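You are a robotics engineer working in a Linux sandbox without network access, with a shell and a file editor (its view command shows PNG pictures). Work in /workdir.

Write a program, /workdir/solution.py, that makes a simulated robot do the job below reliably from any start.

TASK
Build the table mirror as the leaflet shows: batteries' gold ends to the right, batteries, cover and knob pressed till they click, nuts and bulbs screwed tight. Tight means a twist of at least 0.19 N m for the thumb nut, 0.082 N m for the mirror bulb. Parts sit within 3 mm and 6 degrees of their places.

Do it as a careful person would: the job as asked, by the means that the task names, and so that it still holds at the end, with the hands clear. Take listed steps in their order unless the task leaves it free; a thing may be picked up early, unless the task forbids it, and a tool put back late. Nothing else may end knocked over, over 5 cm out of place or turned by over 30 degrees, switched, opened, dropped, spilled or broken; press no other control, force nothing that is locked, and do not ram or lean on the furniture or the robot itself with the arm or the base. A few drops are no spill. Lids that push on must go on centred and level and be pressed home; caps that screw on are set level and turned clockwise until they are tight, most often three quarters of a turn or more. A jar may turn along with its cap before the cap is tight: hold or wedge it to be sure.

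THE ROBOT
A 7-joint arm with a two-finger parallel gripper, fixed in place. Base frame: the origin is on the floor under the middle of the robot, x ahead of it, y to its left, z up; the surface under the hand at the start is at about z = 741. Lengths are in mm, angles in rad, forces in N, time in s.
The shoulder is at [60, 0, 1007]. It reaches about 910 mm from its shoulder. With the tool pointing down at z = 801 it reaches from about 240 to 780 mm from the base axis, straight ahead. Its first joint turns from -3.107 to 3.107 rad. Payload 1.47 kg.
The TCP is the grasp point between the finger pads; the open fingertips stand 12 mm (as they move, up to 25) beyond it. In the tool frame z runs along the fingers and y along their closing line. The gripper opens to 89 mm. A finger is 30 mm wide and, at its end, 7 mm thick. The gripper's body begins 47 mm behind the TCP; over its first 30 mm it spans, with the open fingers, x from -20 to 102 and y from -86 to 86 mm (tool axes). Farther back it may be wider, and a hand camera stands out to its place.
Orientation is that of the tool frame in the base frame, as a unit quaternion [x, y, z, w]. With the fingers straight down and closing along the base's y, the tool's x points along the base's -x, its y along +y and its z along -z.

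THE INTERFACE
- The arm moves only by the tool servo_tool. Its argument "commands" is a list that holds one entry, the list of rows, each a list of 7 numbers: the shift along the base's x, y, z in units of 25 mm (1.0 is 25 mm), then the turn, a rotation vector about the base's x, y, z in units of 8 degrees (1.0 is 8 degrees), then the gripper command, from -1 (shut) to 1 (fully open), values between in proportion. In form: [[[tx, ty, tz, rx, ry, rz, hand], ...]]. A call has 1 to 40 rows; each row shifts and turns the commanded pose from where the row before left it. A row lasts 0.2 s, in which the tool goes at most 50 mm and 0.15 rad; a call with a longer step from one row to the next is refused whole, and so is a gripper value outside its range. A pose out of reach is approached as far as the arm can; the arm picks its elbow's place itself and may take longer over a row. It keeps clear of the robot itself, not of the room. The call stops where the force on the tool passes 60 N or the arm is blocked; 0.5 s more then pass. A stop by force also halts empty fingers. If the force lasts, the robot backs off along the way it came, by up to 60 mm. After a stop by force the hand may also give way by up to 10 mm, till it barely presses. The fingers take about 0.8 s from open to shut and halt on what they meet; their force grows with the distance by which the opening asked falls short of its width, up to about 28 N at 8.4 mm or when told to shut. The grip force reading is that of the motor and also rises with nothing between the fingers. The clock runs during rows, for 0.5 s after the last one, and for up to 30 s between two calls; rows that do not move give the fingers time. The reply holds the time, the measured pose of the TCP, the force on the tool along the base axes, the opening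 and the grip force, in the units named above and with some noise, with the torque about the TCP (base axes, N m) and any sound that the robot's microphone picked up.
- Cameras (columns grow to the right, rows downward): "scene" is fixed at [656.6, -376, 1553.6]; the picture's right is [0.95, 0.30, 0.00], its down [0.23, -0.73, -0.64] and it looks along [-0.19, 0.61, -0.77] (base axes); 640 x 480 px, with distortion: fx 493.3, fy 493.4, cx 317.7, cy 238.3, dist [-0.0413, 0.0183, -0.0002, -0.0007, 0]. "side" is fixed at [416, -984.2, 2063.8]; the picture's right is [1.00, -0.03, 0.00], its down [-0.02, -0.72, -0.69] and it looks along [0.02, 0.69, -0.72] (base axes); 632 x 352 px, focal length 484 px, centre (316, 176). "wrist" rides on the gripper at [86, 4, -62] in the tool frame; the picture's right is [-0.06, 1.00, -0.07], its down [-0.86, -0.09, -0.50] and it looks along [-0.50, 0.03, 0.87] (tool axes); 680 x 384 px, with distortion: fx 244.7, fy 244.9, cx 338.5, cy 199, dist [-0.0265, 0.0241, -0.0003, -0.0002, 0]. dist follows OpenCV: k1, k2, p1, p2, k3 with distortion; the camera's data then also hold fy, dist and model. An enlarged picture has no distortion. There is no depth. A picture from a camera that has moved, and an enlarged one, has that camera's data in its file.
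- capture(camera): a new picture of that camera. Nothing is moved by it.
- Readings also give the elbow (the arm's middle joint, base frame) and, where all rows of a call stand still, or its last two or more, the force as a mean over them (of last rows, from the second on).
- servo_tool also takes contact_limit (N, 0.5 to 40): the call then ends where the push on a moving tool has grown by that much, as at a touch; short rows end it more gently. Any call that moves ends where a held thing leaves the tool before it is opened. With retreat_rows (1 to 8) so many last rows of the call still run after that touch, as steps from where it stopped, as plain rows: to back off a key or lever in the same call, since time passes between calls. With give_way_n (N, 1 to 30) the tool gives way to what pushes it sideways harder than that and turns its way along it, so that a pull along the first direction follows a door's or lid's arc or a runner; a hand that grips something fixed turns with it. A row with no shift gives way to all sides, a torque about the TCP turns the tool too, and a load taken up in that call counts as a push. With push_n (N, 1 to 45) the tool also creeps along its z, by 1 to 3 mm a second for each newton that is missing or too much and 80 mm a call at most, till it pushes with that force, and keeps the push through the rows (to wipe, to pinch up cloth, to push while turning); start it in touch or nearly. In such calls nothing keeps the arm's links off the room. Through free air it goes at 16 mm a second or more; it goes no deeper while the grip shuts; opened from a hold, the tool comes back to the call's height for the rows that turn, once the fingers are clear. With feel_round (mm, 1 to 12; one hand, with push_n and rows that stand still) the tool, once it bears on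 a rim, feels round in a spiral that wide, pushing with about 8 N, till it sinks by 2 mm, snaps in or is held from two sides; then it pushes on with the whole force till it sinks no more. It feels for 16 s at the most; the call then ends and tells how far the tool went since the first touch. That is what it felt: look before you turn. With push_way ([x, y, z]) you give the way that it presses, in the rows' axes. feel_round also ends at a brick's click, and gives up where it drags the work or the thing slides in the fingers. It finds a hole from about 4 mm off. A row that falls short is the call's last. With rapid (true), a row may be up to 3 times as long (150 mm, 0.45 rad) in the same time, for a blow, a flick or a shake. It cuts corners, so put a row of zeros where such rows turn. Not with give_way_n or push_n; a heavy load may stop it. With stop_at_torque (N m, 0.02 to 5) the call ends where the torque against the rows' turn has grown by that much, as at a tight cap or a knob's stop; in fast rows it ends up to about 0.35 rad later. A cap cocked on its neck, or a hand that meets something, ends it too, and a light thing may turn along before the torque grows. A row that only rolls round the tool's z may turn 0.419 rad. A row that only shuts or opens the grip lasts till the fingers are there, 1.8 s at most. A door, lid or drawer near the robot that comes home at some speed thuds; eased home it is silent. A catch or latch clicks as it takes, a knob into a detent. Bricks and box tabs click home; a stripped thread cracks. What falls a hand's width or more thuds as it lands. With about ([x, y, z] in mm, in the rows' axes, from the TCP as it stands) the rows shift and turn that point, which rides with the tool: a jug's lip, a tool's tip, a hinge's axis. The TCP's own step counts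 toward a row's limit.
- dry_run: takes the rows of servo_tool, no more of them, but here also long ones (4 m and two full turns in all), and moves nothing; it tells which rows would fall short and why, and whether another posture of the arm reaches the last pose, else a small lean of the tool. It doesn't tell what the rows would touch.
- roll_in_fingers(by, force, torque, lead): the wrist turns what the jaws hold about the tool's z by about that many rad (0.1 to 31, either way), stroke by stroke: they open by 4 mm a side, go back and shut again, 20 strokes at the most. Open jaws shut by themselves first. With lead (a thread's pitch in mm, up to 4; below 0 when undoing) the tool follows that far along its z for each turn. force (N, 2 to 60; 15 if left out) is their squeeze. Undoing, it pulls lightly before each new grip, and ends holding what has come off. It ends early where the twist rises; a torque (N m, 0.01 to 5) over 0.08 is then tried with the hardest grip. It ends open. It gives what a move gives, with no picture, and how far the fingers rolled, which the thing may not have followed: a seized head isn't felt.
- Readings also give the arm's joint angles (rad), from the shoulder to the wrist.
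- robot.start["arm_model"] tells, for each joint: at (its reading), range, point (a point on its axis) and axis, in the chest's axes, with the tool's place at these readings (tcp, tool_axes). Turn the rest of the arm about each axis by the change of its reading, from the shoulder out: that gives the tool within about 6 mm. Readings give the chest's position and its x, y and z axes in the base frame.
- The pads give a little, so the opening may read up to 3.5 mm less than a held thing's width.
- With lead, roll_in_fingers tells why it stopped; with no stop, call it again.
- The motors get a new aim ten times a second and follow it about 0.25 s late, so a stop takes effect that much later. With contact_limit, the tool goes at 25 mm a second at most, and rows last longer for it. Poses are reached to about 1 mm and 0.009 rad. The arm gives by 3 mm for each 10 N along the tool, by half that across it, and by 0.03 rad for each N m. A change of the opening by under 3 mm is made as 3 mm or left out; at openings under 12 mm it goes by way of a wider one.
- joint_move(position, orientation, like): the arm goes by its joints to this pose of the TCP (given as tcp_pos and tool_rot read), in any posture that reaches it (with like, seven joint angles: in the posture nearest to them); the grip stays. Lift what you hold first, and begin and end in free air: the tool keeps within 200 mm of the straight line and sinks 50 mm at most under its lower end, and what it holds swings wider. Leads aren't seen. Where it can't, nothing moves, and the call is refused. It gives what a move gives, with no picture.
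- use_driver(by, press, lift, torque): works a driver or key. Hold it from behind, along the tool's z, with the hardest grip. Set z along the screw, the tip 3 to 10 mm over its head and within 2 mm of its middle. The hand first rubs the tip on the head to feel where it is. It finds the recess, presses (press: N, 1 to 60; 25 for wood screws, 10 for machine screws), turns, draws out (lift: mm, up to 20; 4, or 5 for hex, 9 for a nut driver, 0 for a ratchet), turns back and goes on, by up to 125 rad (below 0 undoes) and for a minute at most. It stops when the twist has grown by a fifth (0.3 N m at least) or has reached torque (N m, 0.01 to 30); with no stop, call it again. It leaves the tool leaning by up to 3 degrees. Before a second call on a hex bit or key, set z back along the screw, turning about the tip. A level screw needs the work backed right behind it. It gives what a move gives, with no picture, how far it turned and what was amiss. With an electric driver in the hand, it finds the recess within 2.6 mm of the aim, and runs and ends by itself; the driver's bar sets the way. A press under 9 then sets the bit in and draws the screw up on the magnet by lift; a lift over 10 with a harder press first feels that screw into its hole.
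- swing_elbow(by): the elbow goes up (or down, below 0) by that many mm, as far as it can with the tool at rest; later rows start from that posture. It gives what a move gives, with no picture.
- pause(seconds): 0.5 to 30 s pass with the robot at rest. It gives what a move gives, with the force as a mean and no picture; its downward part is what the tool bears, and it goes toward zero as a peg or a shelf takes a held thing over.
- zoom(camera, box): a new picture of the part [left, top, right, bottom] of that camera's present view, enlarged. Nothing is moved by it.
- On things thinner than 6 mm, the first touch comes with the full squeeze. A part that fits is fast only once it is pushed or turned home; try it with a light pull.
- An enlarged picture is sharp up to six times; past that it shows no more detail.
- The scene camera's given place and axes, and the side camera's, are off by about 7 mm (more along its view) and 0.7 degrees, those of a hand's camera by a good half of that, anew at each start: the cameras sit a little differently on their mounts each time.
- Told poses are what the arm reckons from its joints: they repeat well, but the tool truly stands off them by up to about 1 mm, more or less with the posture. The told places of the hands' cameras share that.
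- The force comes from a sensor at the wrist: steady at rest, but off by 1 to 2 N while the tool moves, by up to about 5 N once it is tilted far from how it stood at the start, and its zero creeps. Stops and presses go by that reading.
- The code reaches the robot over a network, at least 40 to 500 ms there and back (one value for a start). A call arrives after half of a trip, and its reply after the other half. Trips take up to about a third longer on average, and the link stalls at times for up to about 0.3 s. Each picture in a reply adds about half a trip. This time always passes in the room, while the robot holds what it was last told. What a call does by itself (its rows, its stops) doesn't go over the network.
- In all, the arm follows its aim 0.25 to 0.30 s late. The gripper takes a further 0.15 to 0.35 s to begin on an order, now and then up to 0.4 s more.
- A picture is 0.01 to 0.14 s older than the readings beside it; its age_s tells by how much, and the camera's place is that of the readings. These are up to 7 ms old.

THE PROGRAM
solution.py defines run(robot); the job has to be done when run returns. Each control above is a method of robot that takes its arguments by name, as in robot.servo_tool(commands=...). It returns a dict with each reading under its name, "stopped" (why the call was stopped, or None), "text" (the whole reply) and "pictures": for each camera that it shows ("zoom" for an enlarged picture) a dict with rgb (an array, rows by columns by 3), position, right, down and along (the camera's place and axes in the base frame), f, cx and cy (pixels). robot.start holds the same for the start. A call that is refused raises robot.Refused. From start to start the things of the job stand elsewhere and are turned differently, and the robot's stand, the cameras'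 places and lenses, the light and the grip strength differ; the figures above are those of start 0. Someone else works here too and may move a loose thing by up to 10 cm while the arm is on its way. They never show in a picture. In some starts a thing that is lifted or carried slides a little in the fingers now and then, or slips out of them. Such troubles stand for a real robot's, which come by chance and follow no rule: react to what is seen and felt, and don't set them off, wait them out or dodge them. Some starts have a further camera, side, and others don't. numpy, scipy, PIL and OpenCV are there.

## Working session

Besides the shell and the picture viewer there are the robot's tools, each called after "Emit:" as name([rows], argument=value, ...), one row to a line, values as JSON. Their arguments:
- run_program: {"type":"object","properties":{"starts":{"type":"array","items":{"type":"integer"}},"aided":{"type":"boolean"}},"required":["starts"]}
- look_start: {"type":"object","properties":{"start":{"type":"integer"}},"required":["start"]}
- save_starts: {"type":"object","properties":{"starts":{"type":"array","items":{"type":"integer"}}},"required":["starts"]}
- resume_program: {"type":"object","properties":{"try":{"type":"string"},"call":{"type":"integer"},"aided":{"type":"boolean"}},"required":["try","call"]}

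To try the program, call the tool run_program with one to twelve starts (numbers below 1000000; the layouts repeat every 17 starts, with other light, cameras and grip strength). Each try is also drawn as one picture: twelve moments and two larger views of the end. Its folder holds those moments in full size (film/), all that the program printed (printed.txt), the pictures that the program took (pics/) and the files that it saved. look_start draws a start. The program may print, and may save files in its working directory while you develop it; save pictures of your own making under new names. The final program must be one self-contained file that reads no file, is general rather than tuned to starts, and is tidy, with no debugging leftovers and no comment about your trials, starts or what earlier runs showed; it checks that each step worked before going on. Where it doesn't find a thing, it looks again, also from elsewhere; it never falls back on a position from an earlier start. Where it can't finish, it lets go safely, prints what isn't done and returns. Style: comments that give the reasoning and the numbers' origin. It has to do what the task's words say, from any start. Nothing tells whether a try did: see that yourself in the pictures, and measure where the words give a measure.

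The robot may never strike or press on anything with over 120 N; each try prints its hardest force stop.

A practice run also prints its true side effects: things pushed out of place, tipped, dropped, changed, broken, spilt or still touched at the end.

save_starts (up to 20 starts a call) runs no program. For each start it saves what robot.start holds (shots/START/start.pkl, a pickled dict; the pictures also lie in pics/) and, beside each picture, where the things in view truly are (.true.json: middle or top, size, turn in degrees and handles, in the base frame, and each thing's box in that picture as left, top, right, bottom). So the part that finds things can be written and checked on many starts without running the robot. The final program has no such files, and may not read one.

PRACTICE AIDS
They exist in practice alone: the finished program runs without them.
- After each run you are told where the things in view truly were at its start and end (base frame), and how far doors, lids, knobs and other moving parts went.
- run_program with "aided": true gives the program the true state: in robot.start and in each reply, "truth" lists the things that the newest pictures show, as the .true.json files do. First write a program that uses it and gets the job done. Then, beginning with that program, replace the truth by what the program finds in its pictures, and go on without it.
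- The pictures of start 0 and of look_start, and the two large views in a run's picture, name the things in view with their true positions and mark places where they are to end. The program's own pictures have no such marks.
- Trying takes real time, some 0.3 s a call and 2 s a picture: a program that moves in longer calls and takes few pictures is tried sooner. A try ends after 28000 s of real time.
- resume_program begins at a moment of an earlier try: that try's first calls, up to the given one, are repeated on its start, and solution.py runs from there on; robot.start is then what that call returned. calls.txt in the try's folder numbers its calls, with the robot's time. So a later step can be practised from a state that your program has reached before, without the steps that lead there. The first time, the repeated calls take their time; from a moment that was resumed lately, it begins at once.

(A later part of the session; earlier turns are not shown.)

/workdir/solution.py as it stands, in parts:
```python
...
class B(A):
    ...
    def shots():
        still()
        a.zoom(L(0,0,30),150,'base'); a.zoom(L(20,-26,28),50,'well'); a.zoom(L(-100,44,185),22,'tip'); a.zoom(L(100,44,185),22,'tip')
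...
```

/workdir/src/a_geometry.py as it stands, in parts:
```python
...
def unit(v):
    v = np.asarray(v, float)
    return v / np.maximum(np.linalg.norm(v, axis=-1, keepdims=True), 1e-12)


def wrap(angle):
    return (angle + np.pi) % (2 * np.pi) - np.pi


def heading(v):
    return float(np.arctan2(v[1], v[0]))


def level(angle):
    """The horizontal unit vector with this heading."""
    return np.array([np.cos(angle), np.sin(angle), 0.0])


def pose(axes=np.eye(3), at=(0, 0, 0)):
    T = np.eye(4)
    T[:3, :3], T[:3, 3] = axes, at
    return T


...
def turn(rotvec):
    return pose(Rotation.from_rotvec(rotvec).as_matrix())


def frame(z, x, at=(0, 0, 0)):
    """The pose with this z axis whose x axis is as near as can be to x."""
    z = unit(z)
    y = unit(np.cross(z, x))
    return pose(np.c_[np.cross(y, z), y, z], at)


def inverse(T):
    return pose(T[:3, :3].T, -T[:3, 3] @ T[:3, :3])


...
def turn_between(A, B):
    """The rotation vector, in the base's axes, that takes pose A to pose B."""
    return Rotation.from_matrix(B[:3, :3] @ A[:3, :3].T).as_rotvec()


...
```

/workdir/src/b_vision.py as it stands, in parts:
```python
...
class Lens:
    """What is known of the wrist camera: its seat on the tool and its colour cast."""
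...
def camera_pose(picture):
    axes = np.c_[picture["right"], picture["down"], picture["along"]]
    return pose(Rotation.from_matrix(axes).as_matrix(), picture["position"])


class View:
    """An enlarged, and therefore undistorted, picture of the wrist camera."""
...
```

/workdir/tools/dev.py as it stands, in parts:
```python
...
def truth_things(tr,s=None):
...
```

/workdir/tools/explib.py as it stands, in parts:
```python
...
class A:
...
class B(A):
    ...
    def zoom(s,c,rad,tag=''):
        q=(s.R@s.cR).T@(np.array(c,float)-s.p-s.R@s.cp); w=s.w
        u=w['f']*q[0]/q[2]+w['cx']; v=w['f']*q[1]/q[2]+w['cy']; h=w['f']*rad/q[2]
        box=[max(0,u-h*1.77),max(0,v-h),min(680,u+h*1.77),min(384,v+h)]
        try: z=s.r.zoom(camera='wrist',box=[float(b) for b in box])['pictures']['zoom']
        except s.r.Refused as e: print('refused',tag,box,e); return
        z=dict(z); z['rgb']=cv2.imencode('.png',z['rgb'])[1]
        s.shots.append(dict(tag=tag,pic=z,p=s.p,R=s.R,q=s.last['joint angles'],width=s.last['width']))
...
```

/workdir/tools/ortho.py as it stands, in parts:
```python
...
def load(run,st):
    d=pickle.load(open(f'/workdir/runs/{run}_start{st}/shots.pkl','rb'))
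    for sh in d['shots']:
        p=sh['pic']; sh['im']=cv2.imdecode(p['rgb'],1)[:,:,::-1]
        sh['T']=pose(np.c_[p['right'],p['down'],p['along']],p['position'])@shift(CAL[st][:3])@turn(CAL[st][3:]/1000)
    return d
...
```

View /workdir/start0/pics/000_scene.png

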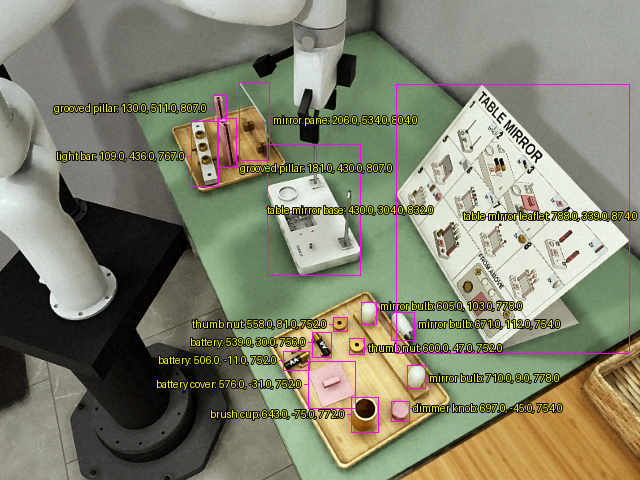

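View /workdir/tmp/leaf.png

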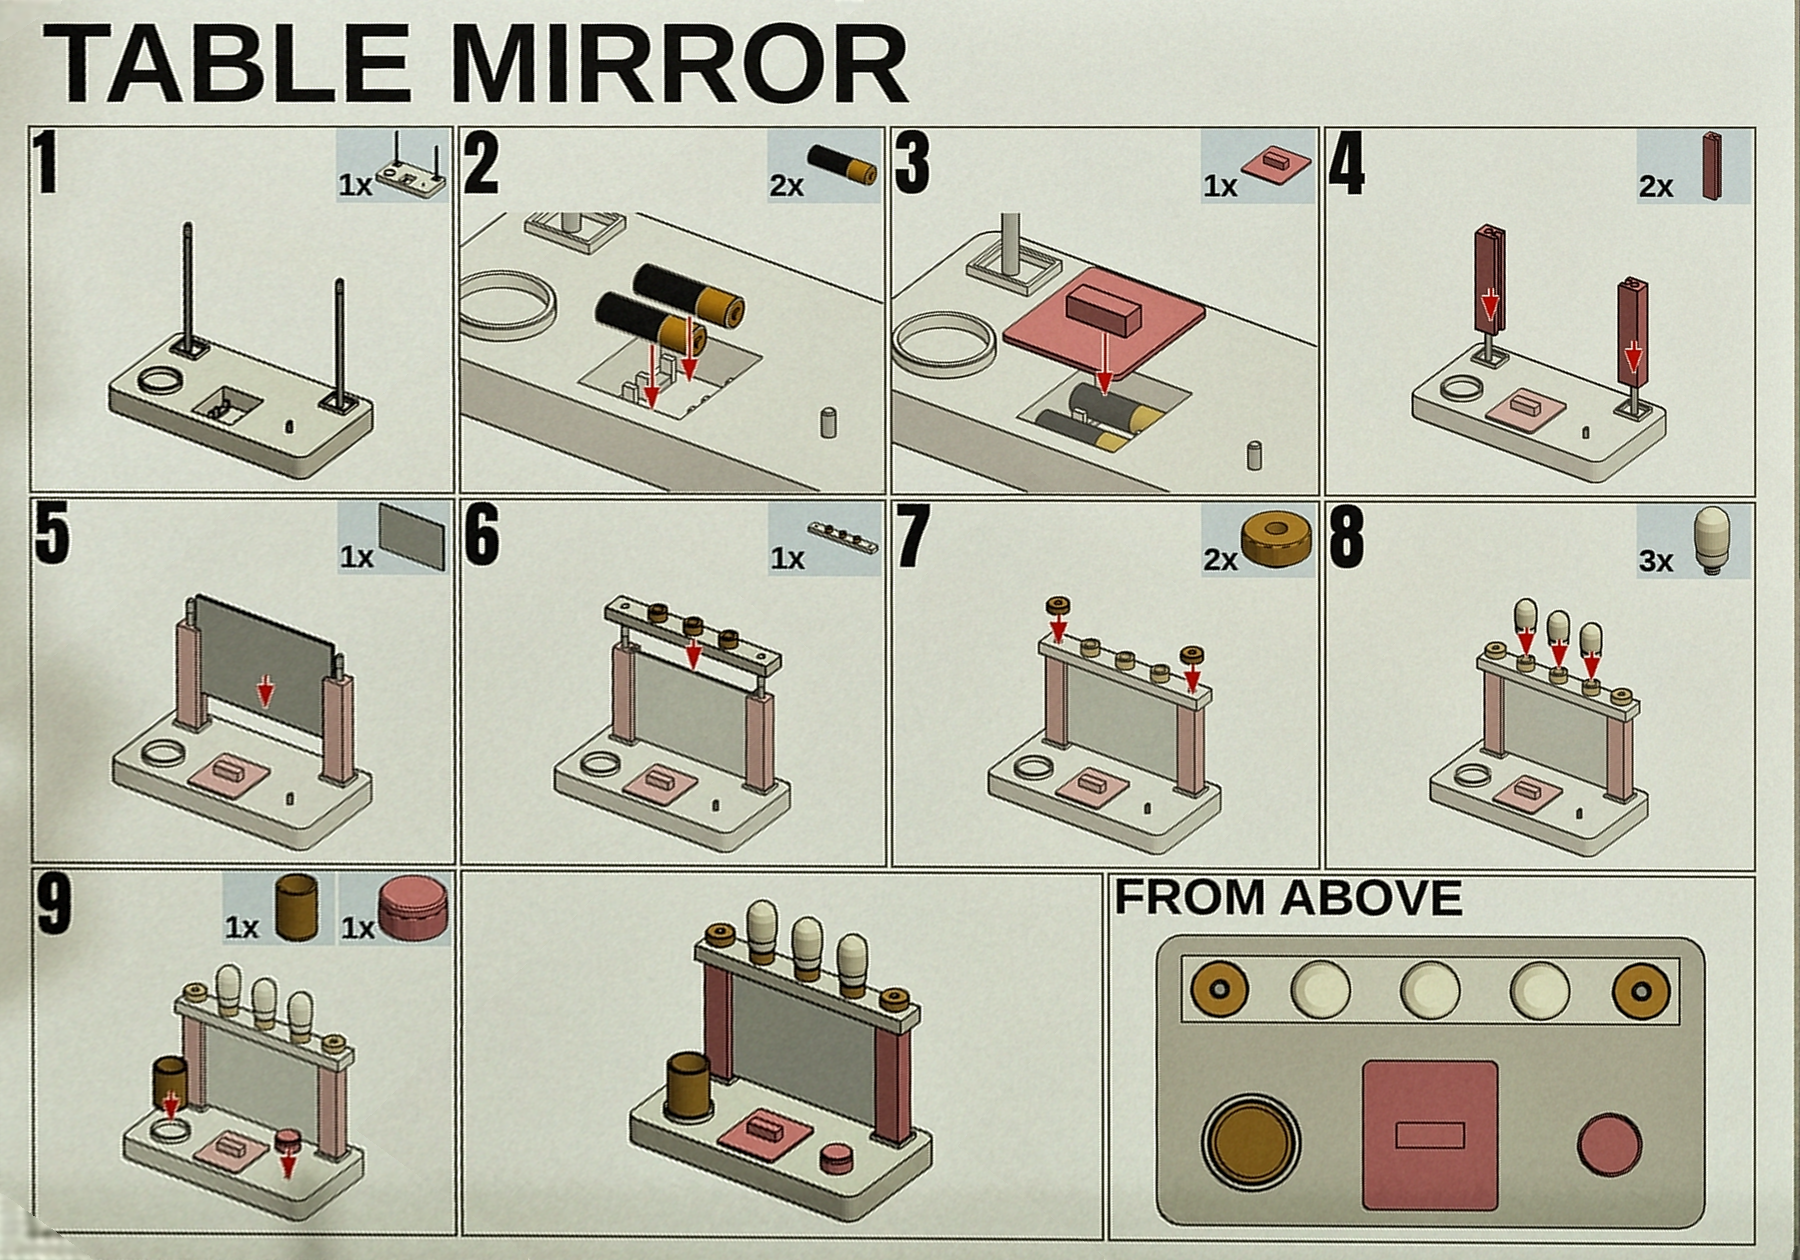

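```bash
cd /workdir && cat solution.py && cat tools/mont.py tools/refine.py tmp/t2.py && cat shots/3/pics/000_scene.true.json | head -80
```

```text
import numpy as np, time, pickle
from scipy.spatial.transform import Rotation as Rot
def down(yaw):
    # tool x (camera side) points along heading yaw
    x=np.array([np.cos(yaw),np.sin(yaw),0]); z=np.array([0,0,-1.]); return np.c_[x,np.cross(z,x),z]
class A:
    def __init__(s,robot):
        s.r=robot; s.last=robot.start; s.g=1.0; s.log=[]
    @property
    def p(s): return np.array(s.last['tcp_pos'])
    @property
    def R(s): return Rot.from_quat(s.last['tool_rot']).as_matrix()
    def rows(s,rows,**k):
        r=s.r.servo_tool(commands=[[list(map(float,x)) for x in rows]],**k); s.last=r; return r
    def go(s,p,R=None,g=None,v=30,w=0.12,**k):
        if g is not None: s.g=g
        R=s.R if R is None else R
        d=np.array(p)-s.p; rv=Rot.from_matrix(R@s.R.T).as_rotvec()
        n=int(max(1,np.ceil(np.linalg.norm(d)/v),np.ceil(np.linalg.norm(rv)/w)))
        rows=[list(d/n/25)+list(rv/n/np.radians(8))+[s.g]]*n
        while rows:
            r=s.rows(rows[:40],**k); rows=rows[40:]
            if r['stopped']: break
        return r
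import cv2
def wrap(a): return (a+np.pi)%(2*np.pi)-np.pi
class B(A):
    def __init__(s,robot):
        super().__init__(robot)
        w=robot.start['pictures'].get('wrist') or robot.capture(camera='wrist')['pictures']['wrist']
        s.w=w; s.cR=s.R.T@np.c_[w['right'],w['down'],w['along']]; s.cp=s.R.T@(w['position']-s.p); s.shots=[]
    def zoom(s,c,rad,tag=''):
        q=(s.R@s.cR).T@(np.array(c,float)-s.p-s.R@s.cp); w=s.w
        u=w['f']*q[0]/q[2]+w['cx']; v=w['f']*q[1]/q[2]+w['cy']; h=w['f']*rad/q[2]
        box=[max(0,u-h*1.77),max(0,v-h),min(680,u+h*1.77),min(384,v+h)]
        try: z=s.r.zoom(camera='wrist',box=[float(b) for b in box])['pictures']['zoom']
        except s.r.Refused as e: print('refused',tag,box,e); return
        z=dict(z); z['rgb']=cv2.imencode('.png',z['rgb'])[1]
        s.shots.append(dict(tag=tag,pic=z,p=s.p,R=s.R,q=s.last['joint angles'],width=s.last['width']))
    def jm(s,p,R):
        az=np.arctan2(p[1],p[0]-60); yaw=np.arctan2(R[1,0],R[0,0])
        s.last=s.r.joint_move(position=list(map(float,p)),orientation=list(Rot.from_matrix(R).as_quat()),like=[az,0,0,1.8,0,1.3,float(np.clip(wrap(az-yaw),-3,3))])
    def view(s,c,q7,z,ang=0.3):
        az=np.arctan2(c[1],c[0]-60); yaw=az-q7; R=down(yaw)
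        p=np.array([c[0],c[1],z])+R[:,0]*((z+62-c[2])*np.tan(ang)-86)
        s.jm(p,R)
def run(robot):
    a=B(robot); t0=time.time(); log=open('log.txt','w')
    T=robot.start['truth']
    get=lambda n:[t for t in T if t['name'].endswith(n)]
    b=get('base')[0]; z0=b['foot_top_z'][0]; s=b['size'][0]/260
    Rb=Rot.from_euler('z',b['yaw'],degrees=True).as_matrix(); ob=np.array(b['centre'][:2]+[z0])
    L=lambda *v: ob+Rb@np.array(v)*s
    def still(): a.rows([[0]*6+[a.g]])
    def shots():
        still()
        a.zoom(L(0,0,30),150,'base'); a.zoom(L(20,-26,28),50,'well'); a.zoom(L(-100,44,185),22,'tip'); a.zoom(L(100,44,185),22,'tip')
    for q7,h,ang in ((-2.4,420,0.2),(-2.4,265,0.5),(-0.8,265,0.2),(0.8,420,0.1),(0.8,265,0.5),(2.4,265,0.2),(2.4,420,0.3)):
        a.view(L(0,0,30),q7,z0+h,ang); shots()
    az=np.arctan2(ob[1],ob[0]-60)
    for q7,tilt in ((2.4,0.5),(1.5,0.5),(1.5,-0.45),(-1.5,-0.45),(-1.5,0.5)):
        R=down(az-q7)@Rot.from_euler('y',-tilt).as_matrix()
        d=R@np.array([-np.sin(0.35),0,np.cos(0.35)]); cam=L(0,0,30)-d*(330/-d[2]); p=cam-R@a.cp
        try: a.jm(p,R); shots()
        except robot.Refused as e: print(e,file=log)
    a.view(L(0,0,30),-2.4,z0+300,0.5)
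    # fingers
    for g in (1,0.5,0,-0.4,-0.7,-1):
        a.g=g; still(); still()
        w=a.last['width']
        a.zoom(a.p+a.R@[0,0,5],45,'fingers')
        for k in (-1,1): a.zoom(a.p+a.R@[0,k*w/2,15],20,'finger')
    # touch
    yaw=np.radians(b['yaw'])-np.pi/2-0.3
    a.jm(L(-52,-45,0)+[0,0,300],down(yaw)); touch=[]
    for g in (-1,-0.4):
        a.go(L(-52,-45,28)+[0,0,35],g=g); still()
        a.zoom(L(0,-26,28),45,'low'); a.zoom(a.p+a.R@[0,0,5],45,'fingers')
        r=a.rows([[0,0,-1/25,0,0,0,g]]*15,contact_limit=3); print(r['text'],r['stopped'],file=log)
        for i in range(4):
            r=a.rows([[0,0,-0.7/25,0,0,0,g],[0]*6+[g],[0]*6+[g]]); print(r['tcp_pos'],r['mean force'],file=log); touch.append((g,r['tcp_pos'],r['mean force']))
        a.go(a.p+[0,0,20])
    a.go(a.p+[0,0,260],g=1)
    sc=robot.start['pictures']['scene']; ext=[]
    p=np.array([60+380*np.cos(az-0.5),380*np.sin(az-0.5),1130]); ray=p-sc['position']; ray/=np.linalg.norm(ray)
    z=np.array([0,0,-1.]); z-=ray*(z@ray); z/=np.linalg.norm(z)
    for x in (-ray,np.cross(ray,z)):
        try: a.jm(p,np.c_[x,np.cross(z,x),z])
        except robot.Refused as e: print(e,file=log); continue
        for g in (1,-0.3):
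            a.g=g; still()
            q=np.c_[sc['right'],sc['down'],sc['along']].T@(p-70*z-sc['position']); u,v=sc['f']*q[:2]/q[2]+[sc['cx'],sc['cy']]; h=sc['f']*110/q[2]
            try: ext.append(dict(pic=dict(robot.zoom(camera='scene',box=[max(0,u-h*1.33),max(0,v-h),min(640,u+h*1.33),min(480,v+h)])['pictures']['zoom']),p=a.p,R=a.R,width=a.last['width']))
            except robot.Refused as e: print(e,file=log)
    pickle.dump(dict(shots=a.shots,truth=T,touch=touch,ext=ext),open('shots.pkl','wb'))
import sys, cv2, numpy as np
def mont(files, out, cols=2, scale=1.0):
    ims=[cv2.imread(f) if isinstance(f,str) else f for f in files]
    if scale!=1: ims=[cv2.resize(i,None,fx=scale,fy=scale,interpolation=cv2.INTER_AREA if scale<1 else cv2.INTER_CUBIC) for i in ims]
    h=max(i.shape[0] for i in ims); w=max(i.shape[1] for i in ims)
    rows=(len(ims)+cols-1)//cols
    o=np.zeros((rows*h,cols*w,3),np.uint8)
    for k,i in enumerate(ims):
        r,c=divmod(k,cols); o[r*h:r*h+i.shape[0],c*w:c*w+i.shape[1]]=i
    cv2.imwrite(out,o)
if __name__=='__main__':
    mont(sys.argv[4:],sys.argv[1],int(sys.argv[2]),float(sys.argv[3]))
exec(open('/workdir/tools/dev.py').read())
import copy
C=pickle.load(open('tmp/cal1.pkl','rb'))
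kinds=sys.argv[1:]
data={}; ims=[]
TAG={'base':('base','well','tip','sock','shaft','ring','low'),'pillar':('pillar','ptop','trayL'),'bar':('bar','barmid'),'pane':('pane','trayL'),'fitted tray':('trayR',),'tray':('trayL',)}
for st in (0,1,6):
    lens=Lens(C[st][0]); lens.seat=C[st][1]; lens.balance=C[st][2]
    d,_,V=load_shots('004',st,lens)
    if 'base' in kinds: V+=load_shots('005',st,lens)[2]
    th=truth_things(d['truth'],C[st][4]); th[0].T=C[st][3]; z0=th[0].T[2,3]; s=th[0].scale
    for t in th:
        if t.kind not in kinds: continue
        vs=[v for v in V if v.tag in TAG.get(t.kind,(t.kind,))]
        o=all_solids([x for x in th if x is not t and 'tray' not in x.kind]); T0=t.T.copy()
        if t.kind!='base':
            lying=abs(t.T[2,2])<0.5
            if t.kind in('nut','knob','cup','cover','pillar','pane'): t.T[2,3]=z0+5*s
            if 'tray' in t.kind: t.T[2,3]=z0
            sh=fit(t,vs,3,(0.3,2,2) if lying else (2,2,0.3 if t.kind in('bulb','bar') else 0.01),(0.1,0.03,0) if lying else (0,0,0.03),o)
            print(st,t.kind,round(sh,2),(t.T[:3,3]-T0[:3,3]),'z',round((t.T[2,3]-z0)/s,2))
        data.setdefault(t.kind,[]).append((t,vs,o))
    del V
def solve(kind,attr,i):
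    sets=[]
    for t,vs,o in data[kind]:
        t2=t.moved(t.T); sp=Shape(); sp.solids=t.shape.solids; setattr(sp,attr,[getattr(t.shape,attr)[i]]); t2.shape=sp
        if attr=='cones': sp.line((0,0,-1e3),(0,0,-1e3+1),-Z,-Z,ANY)
        for v in vs:
            e=Edges(t2,v,3,o)
            if e.count>0: sets.append((t2,e,e.model.copy()))
    if not sets: return None
    prim=getattr(SHAPES[kind],attr)[i]; c=prim[0]; x=np.zeros(4)
    for spread in (2,1.5,1.5,1,1,0.7,0.7,0.5,0.4,0.3,0.3,0.3):
        A=np.eye(4)*0.5; b=-x*0.5; n=0; m=0
        for t2,e,m0 in sets:
            rad=unit((m0-c)*[1,1,0])*(attr!='lines')
            e.model=m0+x[:3]+x[3]*rad
            miss,r,way=e.compare(t2,spread); own=way@t2.T[:3,:3]; J=np.c_[own,(own*rad).sum(1)]; w=r*(0.2/np.maximum(e.mm,0.2))
            A+=J.T@(J*w[:,None]); b+=J.T@(miss*w); n+=e.count; m+=(r>0.1).sum()
        x+=np.linalg.solve(A,b)
    return x,n,m/n
for kind in data:
    print('==',kind)
    for attr in('lines','rings','cones'):
        for i,p in enumerate(getattr(SHAPES[kind],attr)):
            if attr=='lines' and p[4]==RED: continue
            r=solve(kind,attr,i)
            if r and r[1]>20:
                f=lambda a:' '.join('%g'%round(float(q),1) for q in np.ravel(a))
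                print(attr[0],f(p[0]),'|',f(p[1]),f(p[2]) if attr=='cones' else '','->',f(r[0][:3 if attr=='lines' else 4]),'(%d %.1f)'%r[1:])
exec(open('/workdir/tools/dev.py').read())
import json
def ab(c):
    l=np.log(c+6.); return np.stack([l[...,0]-l[...,1],l[...,1]-l[...,2],c.max(-1)],-1)
for st in range(20):
    S=pickle.load(open(f'shots/{st}/start.pkl','rb')); p=S['pictures']['wrist']; x=ab(cv2.blur(p['rgb'],(5,5)).astype(float)).reshape(-1,3)
    g=x[(x[:,0]<-0.1)&(x[:,1]>0.15)&(x[:,2]>50)]
    b=json.load(open(f'shots/{st}/pics/000_scene.true.json'))['things'][0]; T=truth_things([b])[0]
    q=put(inverse(camera_pose(p)),put(T.T,np.array([[x,y,31] for x in (-50,60,110) for y in (-50,0,20)])*T.scale)); uv=(p['f']*q[:,:2]/q[:,2:]+[p['cx'],p['cy']]).astype(int)
    uv=uv[(uv>=0).all(1)&(uv<[680,240]).all(1)]
    print(st,'green',np.median(g,0),'white',np.median(ab(p['rgb'][uv[:,1],uv[:,0]].astype(float)),0) if len(uv) else '')
C=pickle.load(open('tmp/cal1.pkl','rb')); D={}
for st in (0,1,6):
    lens=Lens(C[st][0]); lens.seat=C[st][1]; lens.balance=C[st][2]
    d,_,V=load_shots('004',st,lens); th=truth_things(d['truth'],C[st][4]); A=all_solids(th)
    for t in th:
        P=t.solids().skin(2.5)
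        if t.kind=='battery': P=P[put(inverse(t.T),P)[:,2]<6]
        if t.kind=='pane': P=put(t.T,np.c_[np.linspace(-85,85,80),np.zeros(80),np.full(80,124)]*t.scale)
        P=P[::len(P)//1500+1]
        for v in V:
            if v.tag not in('trayR','trayL','base'): continue
            P2=P[v.holds(v.project(P))]
            if not len(P2): continue
            u=unit(v.eye-P2); ok=~A.hide(v.eye,P2+3*u,0.7)&~v.hand().hide(v.eye,P2,3)
            if t.kind!='pane':
                for dd in (X,-X,Y,-Y): ok&=t.solids().hide(v.eye,P2-20*u+1.5*dd,0)
            if ok.any(): D.setdefault(t.kind,[]).append(ab(v.colours(v.project(P2[ok])[None])[0]))
for k,x in D.items():
    x=np.concatenate(x); pc=lambda a:np.percentile(a,[2,15,50,85,98])
    print(k.ljust(8)[:8],'a',pc(x[:,0]),'b',pc(x[:,1]),'b-.42a',pc(x[:,1]-.42*x[:,0]),'v',pc(x[:,2]).astype(int))
{"time_s": 0.0, "things": [{"name": "table mirror base", "centre": [424.0, -83.0, 841.0], "size": [269.0, 145.0, 199.0], "yaw": -108.0, "tilt": 0, "foot_top_z": [742.0, 941.0], "box": [223, 164, 343, 326]}, {"name": "grooved pillar", "centre": [504.0, 281.0, 815.0], "size": [27.0, 21.0, 134.0], "yaw": -106.0, "tilt": 0, "foot_top_z": [747.0, 882.0], "box": [179, 141, 200, 194]}, {"name": "grooved pillar", "centre": [448.0, 152.0, 815.0], "size": [27.0, 21.0, 134.0], "yaw": -91.0, "tilt": 0, "foot_top_z": [747.0, 882.0], "box": [198, 170, 220, 225]}, {"name": "mirror pane", "centre": [553.0, 183.0, 811.0], "size": [189.0, 4.0, 128.0], "yaw": 74.0, "tilt": 0, "foot_top_z": [747.0, 875.0], "box": [210, 135, 255, 215]}, {"name": "light bar", "centre": [395.0, 219.0, 771.0], "size": [244.0, 33.0, 30.0], "yaw": 80.0, "tilt": 0, "foot_top_z": [756.0, 786.0], "box": [145, 187, 210, 248]}, {"name": "brush cup", "centre": [259.0, -470.0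, 776.0], "size": [41.0, 41.0, 57.0], "yaw": 85.0, "tilt": 0, "foot_top_z": [747.0, 804.0], "box": [383, 407, 414, 449]}, {"name": "battery", "centre": [311.0, -303.0, 755.0], "size": [50.0, 14.0, 14.0], "yaw": -26.0, "tilt": 9, "foot_top_z": [746.0, 763.0], "box": [317, 349, 346, 366]}, {"name": "battery", "centre": [267.0, -292.0, 759.0], "size": [50.0, 14.0, 14.0], "yaw": 76.0, "tilt": 9, "foot_top_z": [750.0, 767.0], "box": [299, 357, 323, 382]}, {"name": "battery cover", "centre": [260.0, -391.0, 755.0], "size": [66.0, 74.0, 14.0], "yaw": 2.0, "tilt": 0, "foot_top_z": [747.0, 762.0], "box": [327, 382, 384, 435]}, {"name": "thumb nut", "centre": [374.0, -277.0, 755.0], "size": [28.0, 28.0, 14.0], "yaw": -118.0, "tilt": 0, "foot_top_z": [747.0, 762.0], "box": [333, 320, 348, 335]}, {"name": "thumb nut", "centre": [369.0, -359.0, 755.0], "size": [28.0, 28.0, 14.0], "yaw": 98.0, "tilt": 0, "foot_top_z": [747.0, 762.0], "box": [368, 344, 384, 361]}, {"name": "mirror bulb", "centre": [417.0, -329.0, 782.0], "size": [29.0, 29.0, 64.0], "yaw": 171.0, "tilt": 0, "foot_top_z": [750.0, 814.0], "box": [369, 305, 385, 329]}, {"name": "mirror bulb", "centre": [399.0, -404.0, 782.0], "size": [29.0, 29.0, 64.0], "yaw": -12.0, "tilt": 0, "foot_top_z": [750.0, 814.0], "box": [399, 332, 416, 357]}, {"name": "mirror bulb", "centre": [380.0, -479.0, 782.0], "size": [29.0, 29.0, 64.0], "yaw": 32.0, "tilt": 0, "foot_top_z": [750.0, 814.0], "box": [431, 361, 451, 387]}, {"name": "dimmer knob", "centre": [332.0, -461.0, 756.0], "size": [31.0, 31.0, 18.0], "yaw": 154.0, "tilt": 0, "foot_top_z": [747.0, 765.0], "box": [404, 387, 424, 409]}, {"name": "mirror frame tray", "centre": [472.0, 207.0, 756.0], "size": [279.0, 238.0, 28.0], "yaw": -106.0, "tilt": 0, "foot_top_z": [742.0, 770.0], "box":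 [138, 164, 272, 258]}]}
```

```bash
cd /workdir && python3 -c "
import pickle,numpy as np
S=pickle.load(open('shots/0/start.pkl','rb'))
for k,v in S.items():
    if k!='pictures': print(k,':',v)
print({k:list(v) for k,v in S['pictures'].items()})
print([ 'wrist' in pickle.load(open(f'shots/{i}/start.pkl','rb'))['pictures'] for i in range(20)])
print([ pickle.load(open(f'shots/{i}/start.pkl','rb'))['pictures']['wrist']['rgb'].shape for i in range(20)])
d=pickle.load(open('runs/004_start0/shots.pkl','rb'))
print([s['tag'] for s in d['shots']])
"; python3 --version; cat tools/show.py
```

```text
stopped : None
text : t: 0.0
tcp_pos: [448.5, 289.6, 1040.0]
tool_rot: [0.001, 1.0, -0.001, 0.0]
ft_force: [0.0, 0.0, 0.0]
ft_torque: [0.0, 0.0, 0.0]
width: 88.8
gripper_force: 0.2
joint angles: [0.599, 0.017, 0.044, 1.81, -0.002, 1.314, -2.498]
elbow: [105.8, 34.0, 1299.0]
chest position: [0.0, 0.1, 1007.1]
chest axes: [[1.0, 0.0, 0.0], [0.0, 1.0, 0.0], [0.0, 0.0, 1.0]]
t : 0.0
tcp_pos : [448.5, 289.6, 1040.0]
tool_rot : [0.001, 1.0, -0.001, 0.0]
ft_force : [0.0, 0.0, 0.0]
ft_torque : [0.0, 0.0, 0.0]
width : 88.8
gripper_force : 0.2
joint angles : [0.599, 0.017, 0.044, 1.81, -0.002, 1.314, -2.498]
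elbow : [105.8, 34.0, 1299.0]
chest position : [0.0, 0.1, 1007.1]
chest axes : [[1.0, 0.0, 0.0], [0.0, 1.0, 0.0], [0.0, 0.0, 1.0]]
arm_model : {'at': [0.59865, 0.01833, 0.04311, 1.80956, -0.00192, 1.31458, -2.49826], 'range': [[-3.05433, 3.05433], [-2.02458, 2.05949], [-3.05433, 3.05433], [-0.05236, 3.15905], [-3.05433, 3.05433], [-1.65806, 3.10669], [-3.05433, 3.05433]], 'point': [[60.0, 0.0, 0.0], [60.0, 0.0, 0.0], [64.4, 3.0, 293.0], [106.5, 34.4, 292.0], [387.6, 244.5, 279.9], [387.6, 244.5, 279.9], [448.5, 289.9, 182.8]], 'axis': [[0.0, 0.0, 1.0], [-0.5635, 0.8261, 0.0], [0.0151, 0.0103, 0.9998], [-0.5985, 0.8011, 0.0008], [0.7746, 0.579, -0.2543], [-0.5989, 0.8008, -0.0011], [-0.0001, -0.0014, -1.0]], 'slides': [False, False, False, False, False, False, False], 'tcp': [448.4, 289.7, 33.0], 'tool_axes': [[-1.0, 0.0011, 0.0001], [0.0011, 1.0, -0.0014], [-0.0001, -0.0014, -1.0]]}
{'scene': ['position', 'right', 'down', 'along', 'f', 'cx', 'cy', 'fy', 'dist', 'model', 'age_s', 'rgb'], 'wrist': ['position', 'right', 'down', 'along', 'f', 'cx', 'cy', 'fy', 'dist', 'model', 'age_s', 'rgb'], 'side': ['position', 'right', 'down', 'along', 'f', 'cx', 'cy', 'age_s', 'rgb']}
[True, True, True, True, True, True, True, True, True, True, True, True, True, True, True, True, True, True, True, True]
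[(384, 680, 3), (384, 680, 3), (384, 680, 3), (384, 680, 3), (384, 680, 3), (384, 680, 3), (384, 680, 3), (384, 680, 3), (384, 680, 3), (384, 680, 3), (384, 680, 3), (384, 680, 3), (384, 680, 3), (384, 680, 3), (384, 680, 3), (384, 680, 3), (384, 680, 3), (384, 680, 3), (384, 680, 3), (384, 680, 3)]
['base', 'well', 'sock', 'tip', 'shaft', 'ring', 'base', 'well', 'sock', 'tip', 'shaft', 'ring', 'base', 'well', 'sock', 'tip', 'shaft', 'ring', 'base', 'well', 'sock', 'tip', 'shaft', 'ring', 'trayL', 'pillar', 'ptop', 'pillar', 'ptop', 'pane', 'bar', 'barmid', 'trayL', 'pillar', 'ptop', 'pillar', 'ptop', 'pane', 'bar', 'barmid', 'trayL', 'pillar', 'ptop', 'pillar', 'ptop', 'pane', 'bar', 'barmid', 'trayL', 'pillar', 'ptop', 'pillar', 'ptop', 'pane', 'bar', 'barmid', 'trayR', 'battery', 'battery', 'cover', 'nut', 'nut', 'bulb', 'bulb', 'bulb', 'knob', 'cup', 'trayR', 'battery', 'battery', 'cover', 'nut', 'nut', 'bulb', 'bulb', 'bulb', 'knob', 'cup', 'trayR', 'battery', 'battery', 'cover', 'nut', 'nut', 'bulb', 'bulb', 'bulb', 'knob', 'cup', 'trayR', 'battery', 'battery', 'cover', 'nut', 'nut', 'bulb', 'bulb', 'bulb', 'knob', 'cup']
Python 3.13.15
import sys,pickle,cv2
sys.path.insert(0,'/workdir/tools')
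from mont import mont
d=pickle.load(open(sys.argv[1]+'/shots.pkl','rb'))
ims=[]
for i,s in enumerate(d['shots']):
    if s['tag'] in sys.argv[4:] or str(i) in sys.argv[4:]:
        im=cv2.imdecode(s['pic']['rgb'],1)[:,:,::-1].copy(); cv2.putText(im,str(i),(5,20),0,0.7,(0,255,255),2); ims.append(im)
mont(ims,'/workdir/tmp/a.png',int(sys.argv[2]),float(sys.argv[3]))
```

```bash
cd /workdir && python3 tools/show.py runs/004_start0 2 1 24 40 29 45 56 78
```

```text
(no output)
```

View /workdir/tmp/a.png

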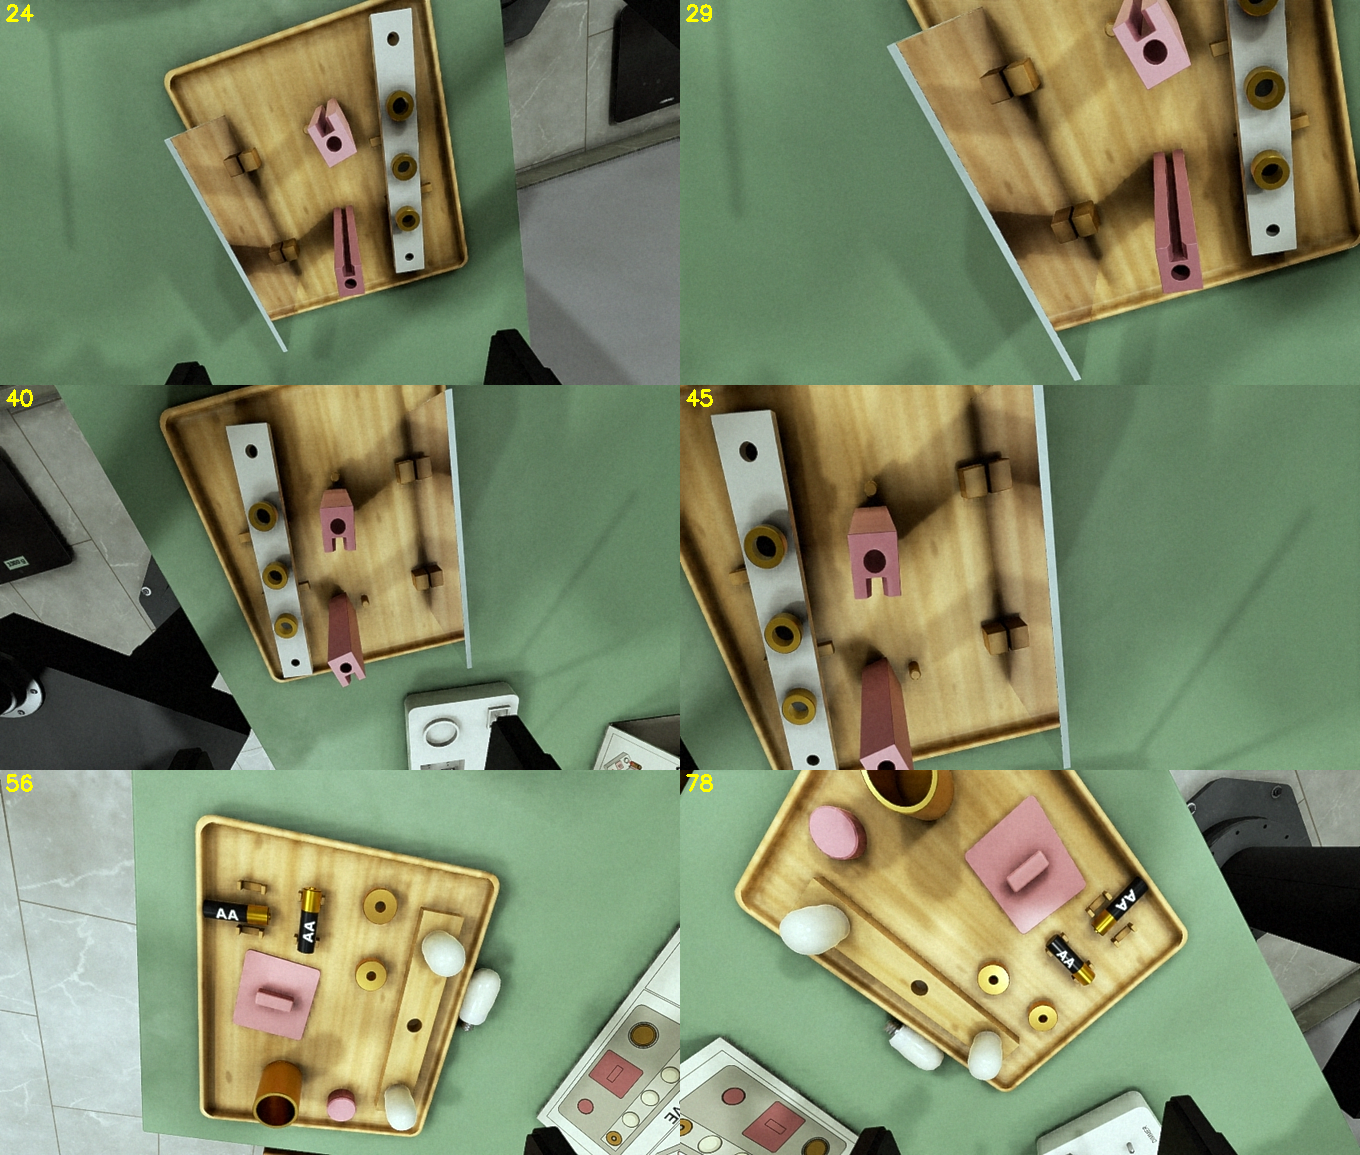

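```bash
cd /workdir && cat > src/d_arm.py <<'EOF'
# ---------------------------------------------------------------------------
# The arm: its reach, and moves that are given as poses of the tool.
# ---------------------------------------------------------------------------

OPEN = 88.8                   # the widest opening


class Setback(Exception):
    """A step did not work; it may be tried again."""


class Chain:
    """The arm's kinematics, from the model in robot.start, for many poses at once."""

    def __init__(self, start):
        model = start["arm_model"]
        chest = pose(np.transpose(start["chest axes"]), start["chest position"])
        self.rest, self.points = np.array(model["at"]), put(chest, model["point"])
        self.axes = unit(model["axis"]) @ chest[:3, :3].T
        self.tool = chest @ frame(model["tool_axes"][2], model["tool_axes"][0], model["tcp"])
        self.shoulder = self.points[0]

    def forward(self, joints):
        """The tool's poses, and how they change with each joint."""
        T, axes, points = np.tile(np.eye(4), (len(joints), 1, 1)), [], []
        for angles, axis, point in zip((joints - self.rest).T, self.axes, self.points):
            axes.append(T[:, :3, :3] @ axis)
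            points.append(T[:, :3, :3] @ point + T[:, :3, 3])
            T[:, :3, :3] = T[:, :3, :3] @ Rotation.from_rotvec(angles[:, None] * axis).as_matrix()
            T[:, :3, 3] = points[-1] - T[:, :3, :3] @ point
        T = T @ self.tool
        return T, np.concatenate([np.cross(axes, T[:, :3, 3] - np.array(points)), axes], 2).transpose(1, 2, 0)

    def solve(self, goals):
        """Joint angles with the elbow straight up, and each pose's ease: its least margin to a limit."""
        goals = np.reshape(goals, (-1, 4, 4))
        wrist = goals[:, :3, 3] - 247 * goals[:, :3, 2] - self.shoulder     # the sixth joint's place on the tool
        azimuth = np.arctan2(wrist[:, 1], wrist[:, 0])
        joints = np.tile([0, 0.3, 0, 1.7, 0, 1.14, 0.0], (len(goals), 1))
        joints[:, 0], joints[:, 6] = azimuth, azimuth - np.arctan2(goals[:, 1, 0], goals[:, 0, 0])
        free, weight = [0, 1, 3, 4, 5, 6], np.repeat([1 / 300, 1], 3)
        for _ in range(14):
            T, J = self.forward(joints)
            twist = Rotation.from_matrix(goals[:, :3, :3] @ T[:, :3, :3].transpose(0, 2, 1)).as_rotvec()
            miss, J = np.c_[goals[:, :3, 3] - T[:, :3, 3], twist] * weight, J[:, :, free] * weight[:, None]
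            Jt = J.transpose(0, 2, 1)
            step = np.linalg.solve(Jt @ J + 1e-3 * np.eye(6), Jt @ miss[..., None])[..., 0]
            joints[:, free] += step / np.maximum(np.abs(step).max(1, keepdims=True) / 0.5, 1)
        joints[:, 6] = wrap(joints[:, 6])
        # The elbow is stretched at 0.40 rad, the wrist is singular at 0 and the roll ends at 3.05;
        # a wrist within 180 mm of the shoulder's axis meets the robot itself.
        ease = np.min([joints[:, 3] - 0.58, joints[:, 5] - 0.22, 2.9 - np.abs(joints[:, 6]), 2.85 - joints[:, 3],
                       2.0 - np.abs(joints[:, 4]), (np.hypot(wrist[:, 0], wrist[:, 1]) - 190) / 200], 0)
        return joints, np.where(np.abs(miss).max(1) < 0.004, ease, -1)

    def ease(self, goals):
        return self.solve(goals)[1]


def line(A, B, step, angle=0.1):
    """Poses after A on the straight way to B, at most step and angle apart."""
    rotvec = turn_between(A, B)
    count = int(np.ceil(max(gap(A, B) / step, np.linalg.norm(rotvec) / angle, 1)))
    return [pose((turn(rotvec * k) @ A)[:3, :3], (1 - k) * A[:3, 3] + k * B[:3, 3])
            for k in np.arange(1, count + 1) / count]


class Arm:
    """The robot's controls. aim is the commanded pose, from which the rows count."""

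    def __init__(self, robot):
        self.robot, self.reading, self.chain = robot, robot.start, Chain(robot.start)
        self.aim, self.aim_known, self.opening, self.heard = self.tool, False, OPEN, ""
        self.camera = robot.capture(camera="wrist")["pictures"]["wrist"]
        self.lens = Lens(inverse(self.tool) @ camera_pose(self.camera))

    @property
    def tool(self):
        return pose(Rotation.from_quat(self.reading["tool_rot"]).as_matrix(), self.reading["tcp_pos"])

    @property
    def width(self):
        return self.reading["width"]

    @property
    def force(self):
        return np.array(self.reading.get("mean force", self.reading["ft_force"]))

    def call(self, control, **arguments):
        try:
            self.reading = getattr(self.robot, control)(**arguments)
        except self.robot.Refused as refusal:
            raise Setback(f"{control} was refused: {refusal}") from None
        self.heard += self.reading["text"]
        return self.reading["stopped"]

    def lose_aim(self):
        """After a stop or a control that moves by itself, only the measured pose is known."""
        self.aim, self.aim_known = self.tool, False

    def follow(self, poses, rest=0, **options):
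        """Go through the poses, a row each, then stand for rest rows; return why it stopped, if it did."""
        poses = list(poses) or [self.aim]
        poses += poses[-1:] * rest
        for first in range(0, len(poses), 40):
            rows = []
            for T in poses[first:first + 40]:
                rows.append(np.r_[(T[:3, 3] - self.aim[:3, 3]) / 25, turn_between(self.aim, T) / np.radians(8),
                                  2 * self.opening / OPEN - 1].tolist())
                self.aim = T
            if stopped := self.call("servo_tool", commands=[rows], **options):
                self.lose_aim()
                return stopped
        return None

    def move(self, poses, rest=0):
        """Follow poses that lie in free air."""
        if stopped := self.follow(poses, rest):
            raise Setback(stopped)

    def glide(self, goal, step=15.0, rest=0):
        self.move(line(self.aim, goal, step), rest)

    def feel(self, goal, limit, step=2.0):
        """Creep towards goal; tell whether a push of limit newtons came first."""
        return bool(self.follow(line(self.aim, goal, step), contact_limit=limit))

    def jaws(self, opening):
        self.opening = float(np.clip(opening, 0, OPEN))
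        self.follow([])

    def settle_posture(self, goal):
        """Go to goal by the joints, with the elbow straight up. This also makes the aim known."""
        self.call("joint_move", position=goal[:3, 3].tolist(), like=self.chain.solve(goal)[0][0].tolist(),
                  orientation=Rotation.from_matrix(goal[:3, :3]).as_quat().tolist())
        self.aim, self.aim_known = goal, True
        if self.reading["stopped"]:
            self.lose_aim()
            raise Setback(self.reading["stopped"])

    def look(self, points=None, margin=10.0):
        """A view of the points and margin mm round them, or of all that the camera sees."""
        size = np.array(self.camera["rgb"].shape[1::-1], float)
        middle = half = size / 2
        if points is not None:
            q = put(inverse(self.tool @ self.lens.seat), np.reshape(points, (-1, 3)))
            px_per_mm = self.camera["f"] / np.maximum(q[:, 2:], 30)
            uv = q[:, :2] * px_per_mm + [self.camera["cx"], self.camera["cy"]]
            low, high = np.clip([(uv - margin * px_per_mm).min(0), (uv + margin * px_per_mm).max(0)], 0, size)
            half = size / 2 * max(*(high - low) / size, 1 / 6)      # sharp up to six times
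            middle = np.clip((low + high) / 2, half, size - half)
        box = np.clip([middle - half, middle + half], 0, size).ravel().tolist()
        return View(self.robot.zoom(camera="wrist", box=box)["pictures"]["zoom"], self.lens, self.width)
EOF
cat > tmp/t3.py <<'EOF'
exec(open('/workdir/tools/dev.py').read())
import json
for st in range(17):
    S=pickle.load(open(f'shots/{st}/start.pkl','rb')); ch=Chain(S)
    T0=pose(Rotation.from_quat(S['tool_rot']).as_matrix(),S['tcp_pos'])
    T,_=ch.forward(np.array([S['joint angles']]))
    tr=json.load(open(f'shots/{st}/pics/000_scene.true.json'))['things']; b=truth_things(tr[:1])[0]; s=b.scale
    out=[]
    for name,p in (('pilL',b.at(-100,44,192.5+130)+[0,0,12]),('pilR',b.at(100,44,192.5+130)+[0,0,12]),('pane',b.at(0,44,161+124)+[0,0,12]),('nutL',b.at(-100,44,192)+[0,0,45]),('nutR',b.at(100,44,192)+[0,0,45]),('bat',b.at(0,-40,50))):
        az=heading(p-ch.shoulder); t0=time.time()
        q,e=ch.solve(frame(-Z,level(az+1.5),p)); out.append('%s %.2f'%(name,e[0]))
    print(st,round(gap(T0,T[0]),1),np.linalg.norm(turn_between(T0,T[0])).round(3),out,'rel yaw',round(np.degrees(wrap(heading(b.T[:3,1])-heading(b.T[:3,3]-ch.shoulder)))),round(time.time()-t0,3))
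t0=time.time(); ch.solve([frame(-Z,level(a),p) for a in np.linspace(0,6,1000)]); print(time.time()-t0)
EOF
python3 tmp/t3.py; python3 tools/show.py runs/004_start3 2 0.8 29 37 45 53
```

```text
0 1.0 0.003 ['pilL 0.97', 'pilR 1.00', 'pane 1.07', 'nutL 0.93', 'nutR 0.92', 'bat 0.35'] rel yaw -2 0.002
1 0.9 0.001 ['pilL 0.28', 'pilR 0.07', 'pane 0.53', 'nutL 0.75', 'nutR 0.66', 'bat 0.47'] rel yaw 4 0.003
2 0.3 0.001 ['pilL 0.79', 'pilR 0.60', 'pane 0.87', 'nutL 0.97', 'nutR 0.89', 'bat 0.40'] rel yaw 10 0.003
3 0.7 0.002 ['pilL 1.01', 'pilR 0.95', 'pane 0.83', 'nutL 0.74', 'nutR 0.68', 'bat 0.11'] rel yaw -5 0.003
4 0.6 0.0 ['pilL 0.70', 'pilR 0.93', 'pane 1.01', 'nutL 1.01', 'nutR 0.96', 'bat 0.35'] rel yaw -13 0.003
5 0.3 0.001 ['pilL 0.78', 'pilR 0.54', 'pane 0.86', 'nutL 0.99', 'nutR 0.87', 'bat 0.41'] rel yaw 12 0.003
6 0.5 0.003 ['pilL 1.01', 'pilR 0.89', 'pane 1.12', 'nutL 0.95', 'nutR 0.97', 'bat 0.33'] rel yaw 8 0.003
7 0.4 0.001 ['pilL 0.56', 'pilR 0.86', 'pane 1.08', 'nutL 0.89', 'nutR 0.60', 'bat 0.39'] rel yaw -73 0.003
8 0.4 0.001 ['pilL 0.73', 'pilR 0.38', 'pane 0.77', 'nutL 1.01', 'nutR 0.74', 'bat 0.46'] rel yaw 16 0.003
9 0.8 0.002 ['pilL 1.05', 'pilR 1.13', 'pane 1.01', 'nutL 0.94', 'nutR 0.86', 'bat 0.29'] rel yaw -6 0.003
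10 0.6 0.001 ['pilL 1.10', 'pilR 1.12', 'pane 1.00', 'nutL 0.89', 'nutR 0.88', 'bat 0.29'] rel yaw -4 0.003
11 0.2 0.001 ['pilL 0.89', 'pilR 0.72', 'pane 0.98', 'nutL 0.99', 'nutR 1.02', 'bat 0.40'] rel yaw 10 0.003
12 0.2 0.001 ['pilL 0.89', 'pilR 1.11', 'pane 1.08', 'nutL 0.96', 'nutR 0.88', 'bat 0.34'] rel yaw -20 0.003
13 0.7 0.003 ['pilL 0.92', 'pilR 1.12', 'pane 0.88', 'nutL 0.65', 'nutR 0.88', 'bat 0.19'] rel yaw 20 0.003
14 0.5 0.002 ['pilL 0.47', 'pilR -1.00', 'pane 0.40', 'nutL 0.79', 'nutR 0.22', 'bat 0.53'] rel yaw 21 0.003
15 0.5 0.002 ['pilL 1.08', 'pilR 1.09', 'pane 1.04', 'nutL 0.90', 'nutR 0.89', 'bat 0.32'] rel yaw -1 0.002
16 0.9 0.001 ['pilL -1.00', 'pilR 0.98', 'pane 0.57', 'nutL -1.00', 'nutR 0.95', 'bat 0.61'] rel yaw -78 0.003
0.09658694267272949
```

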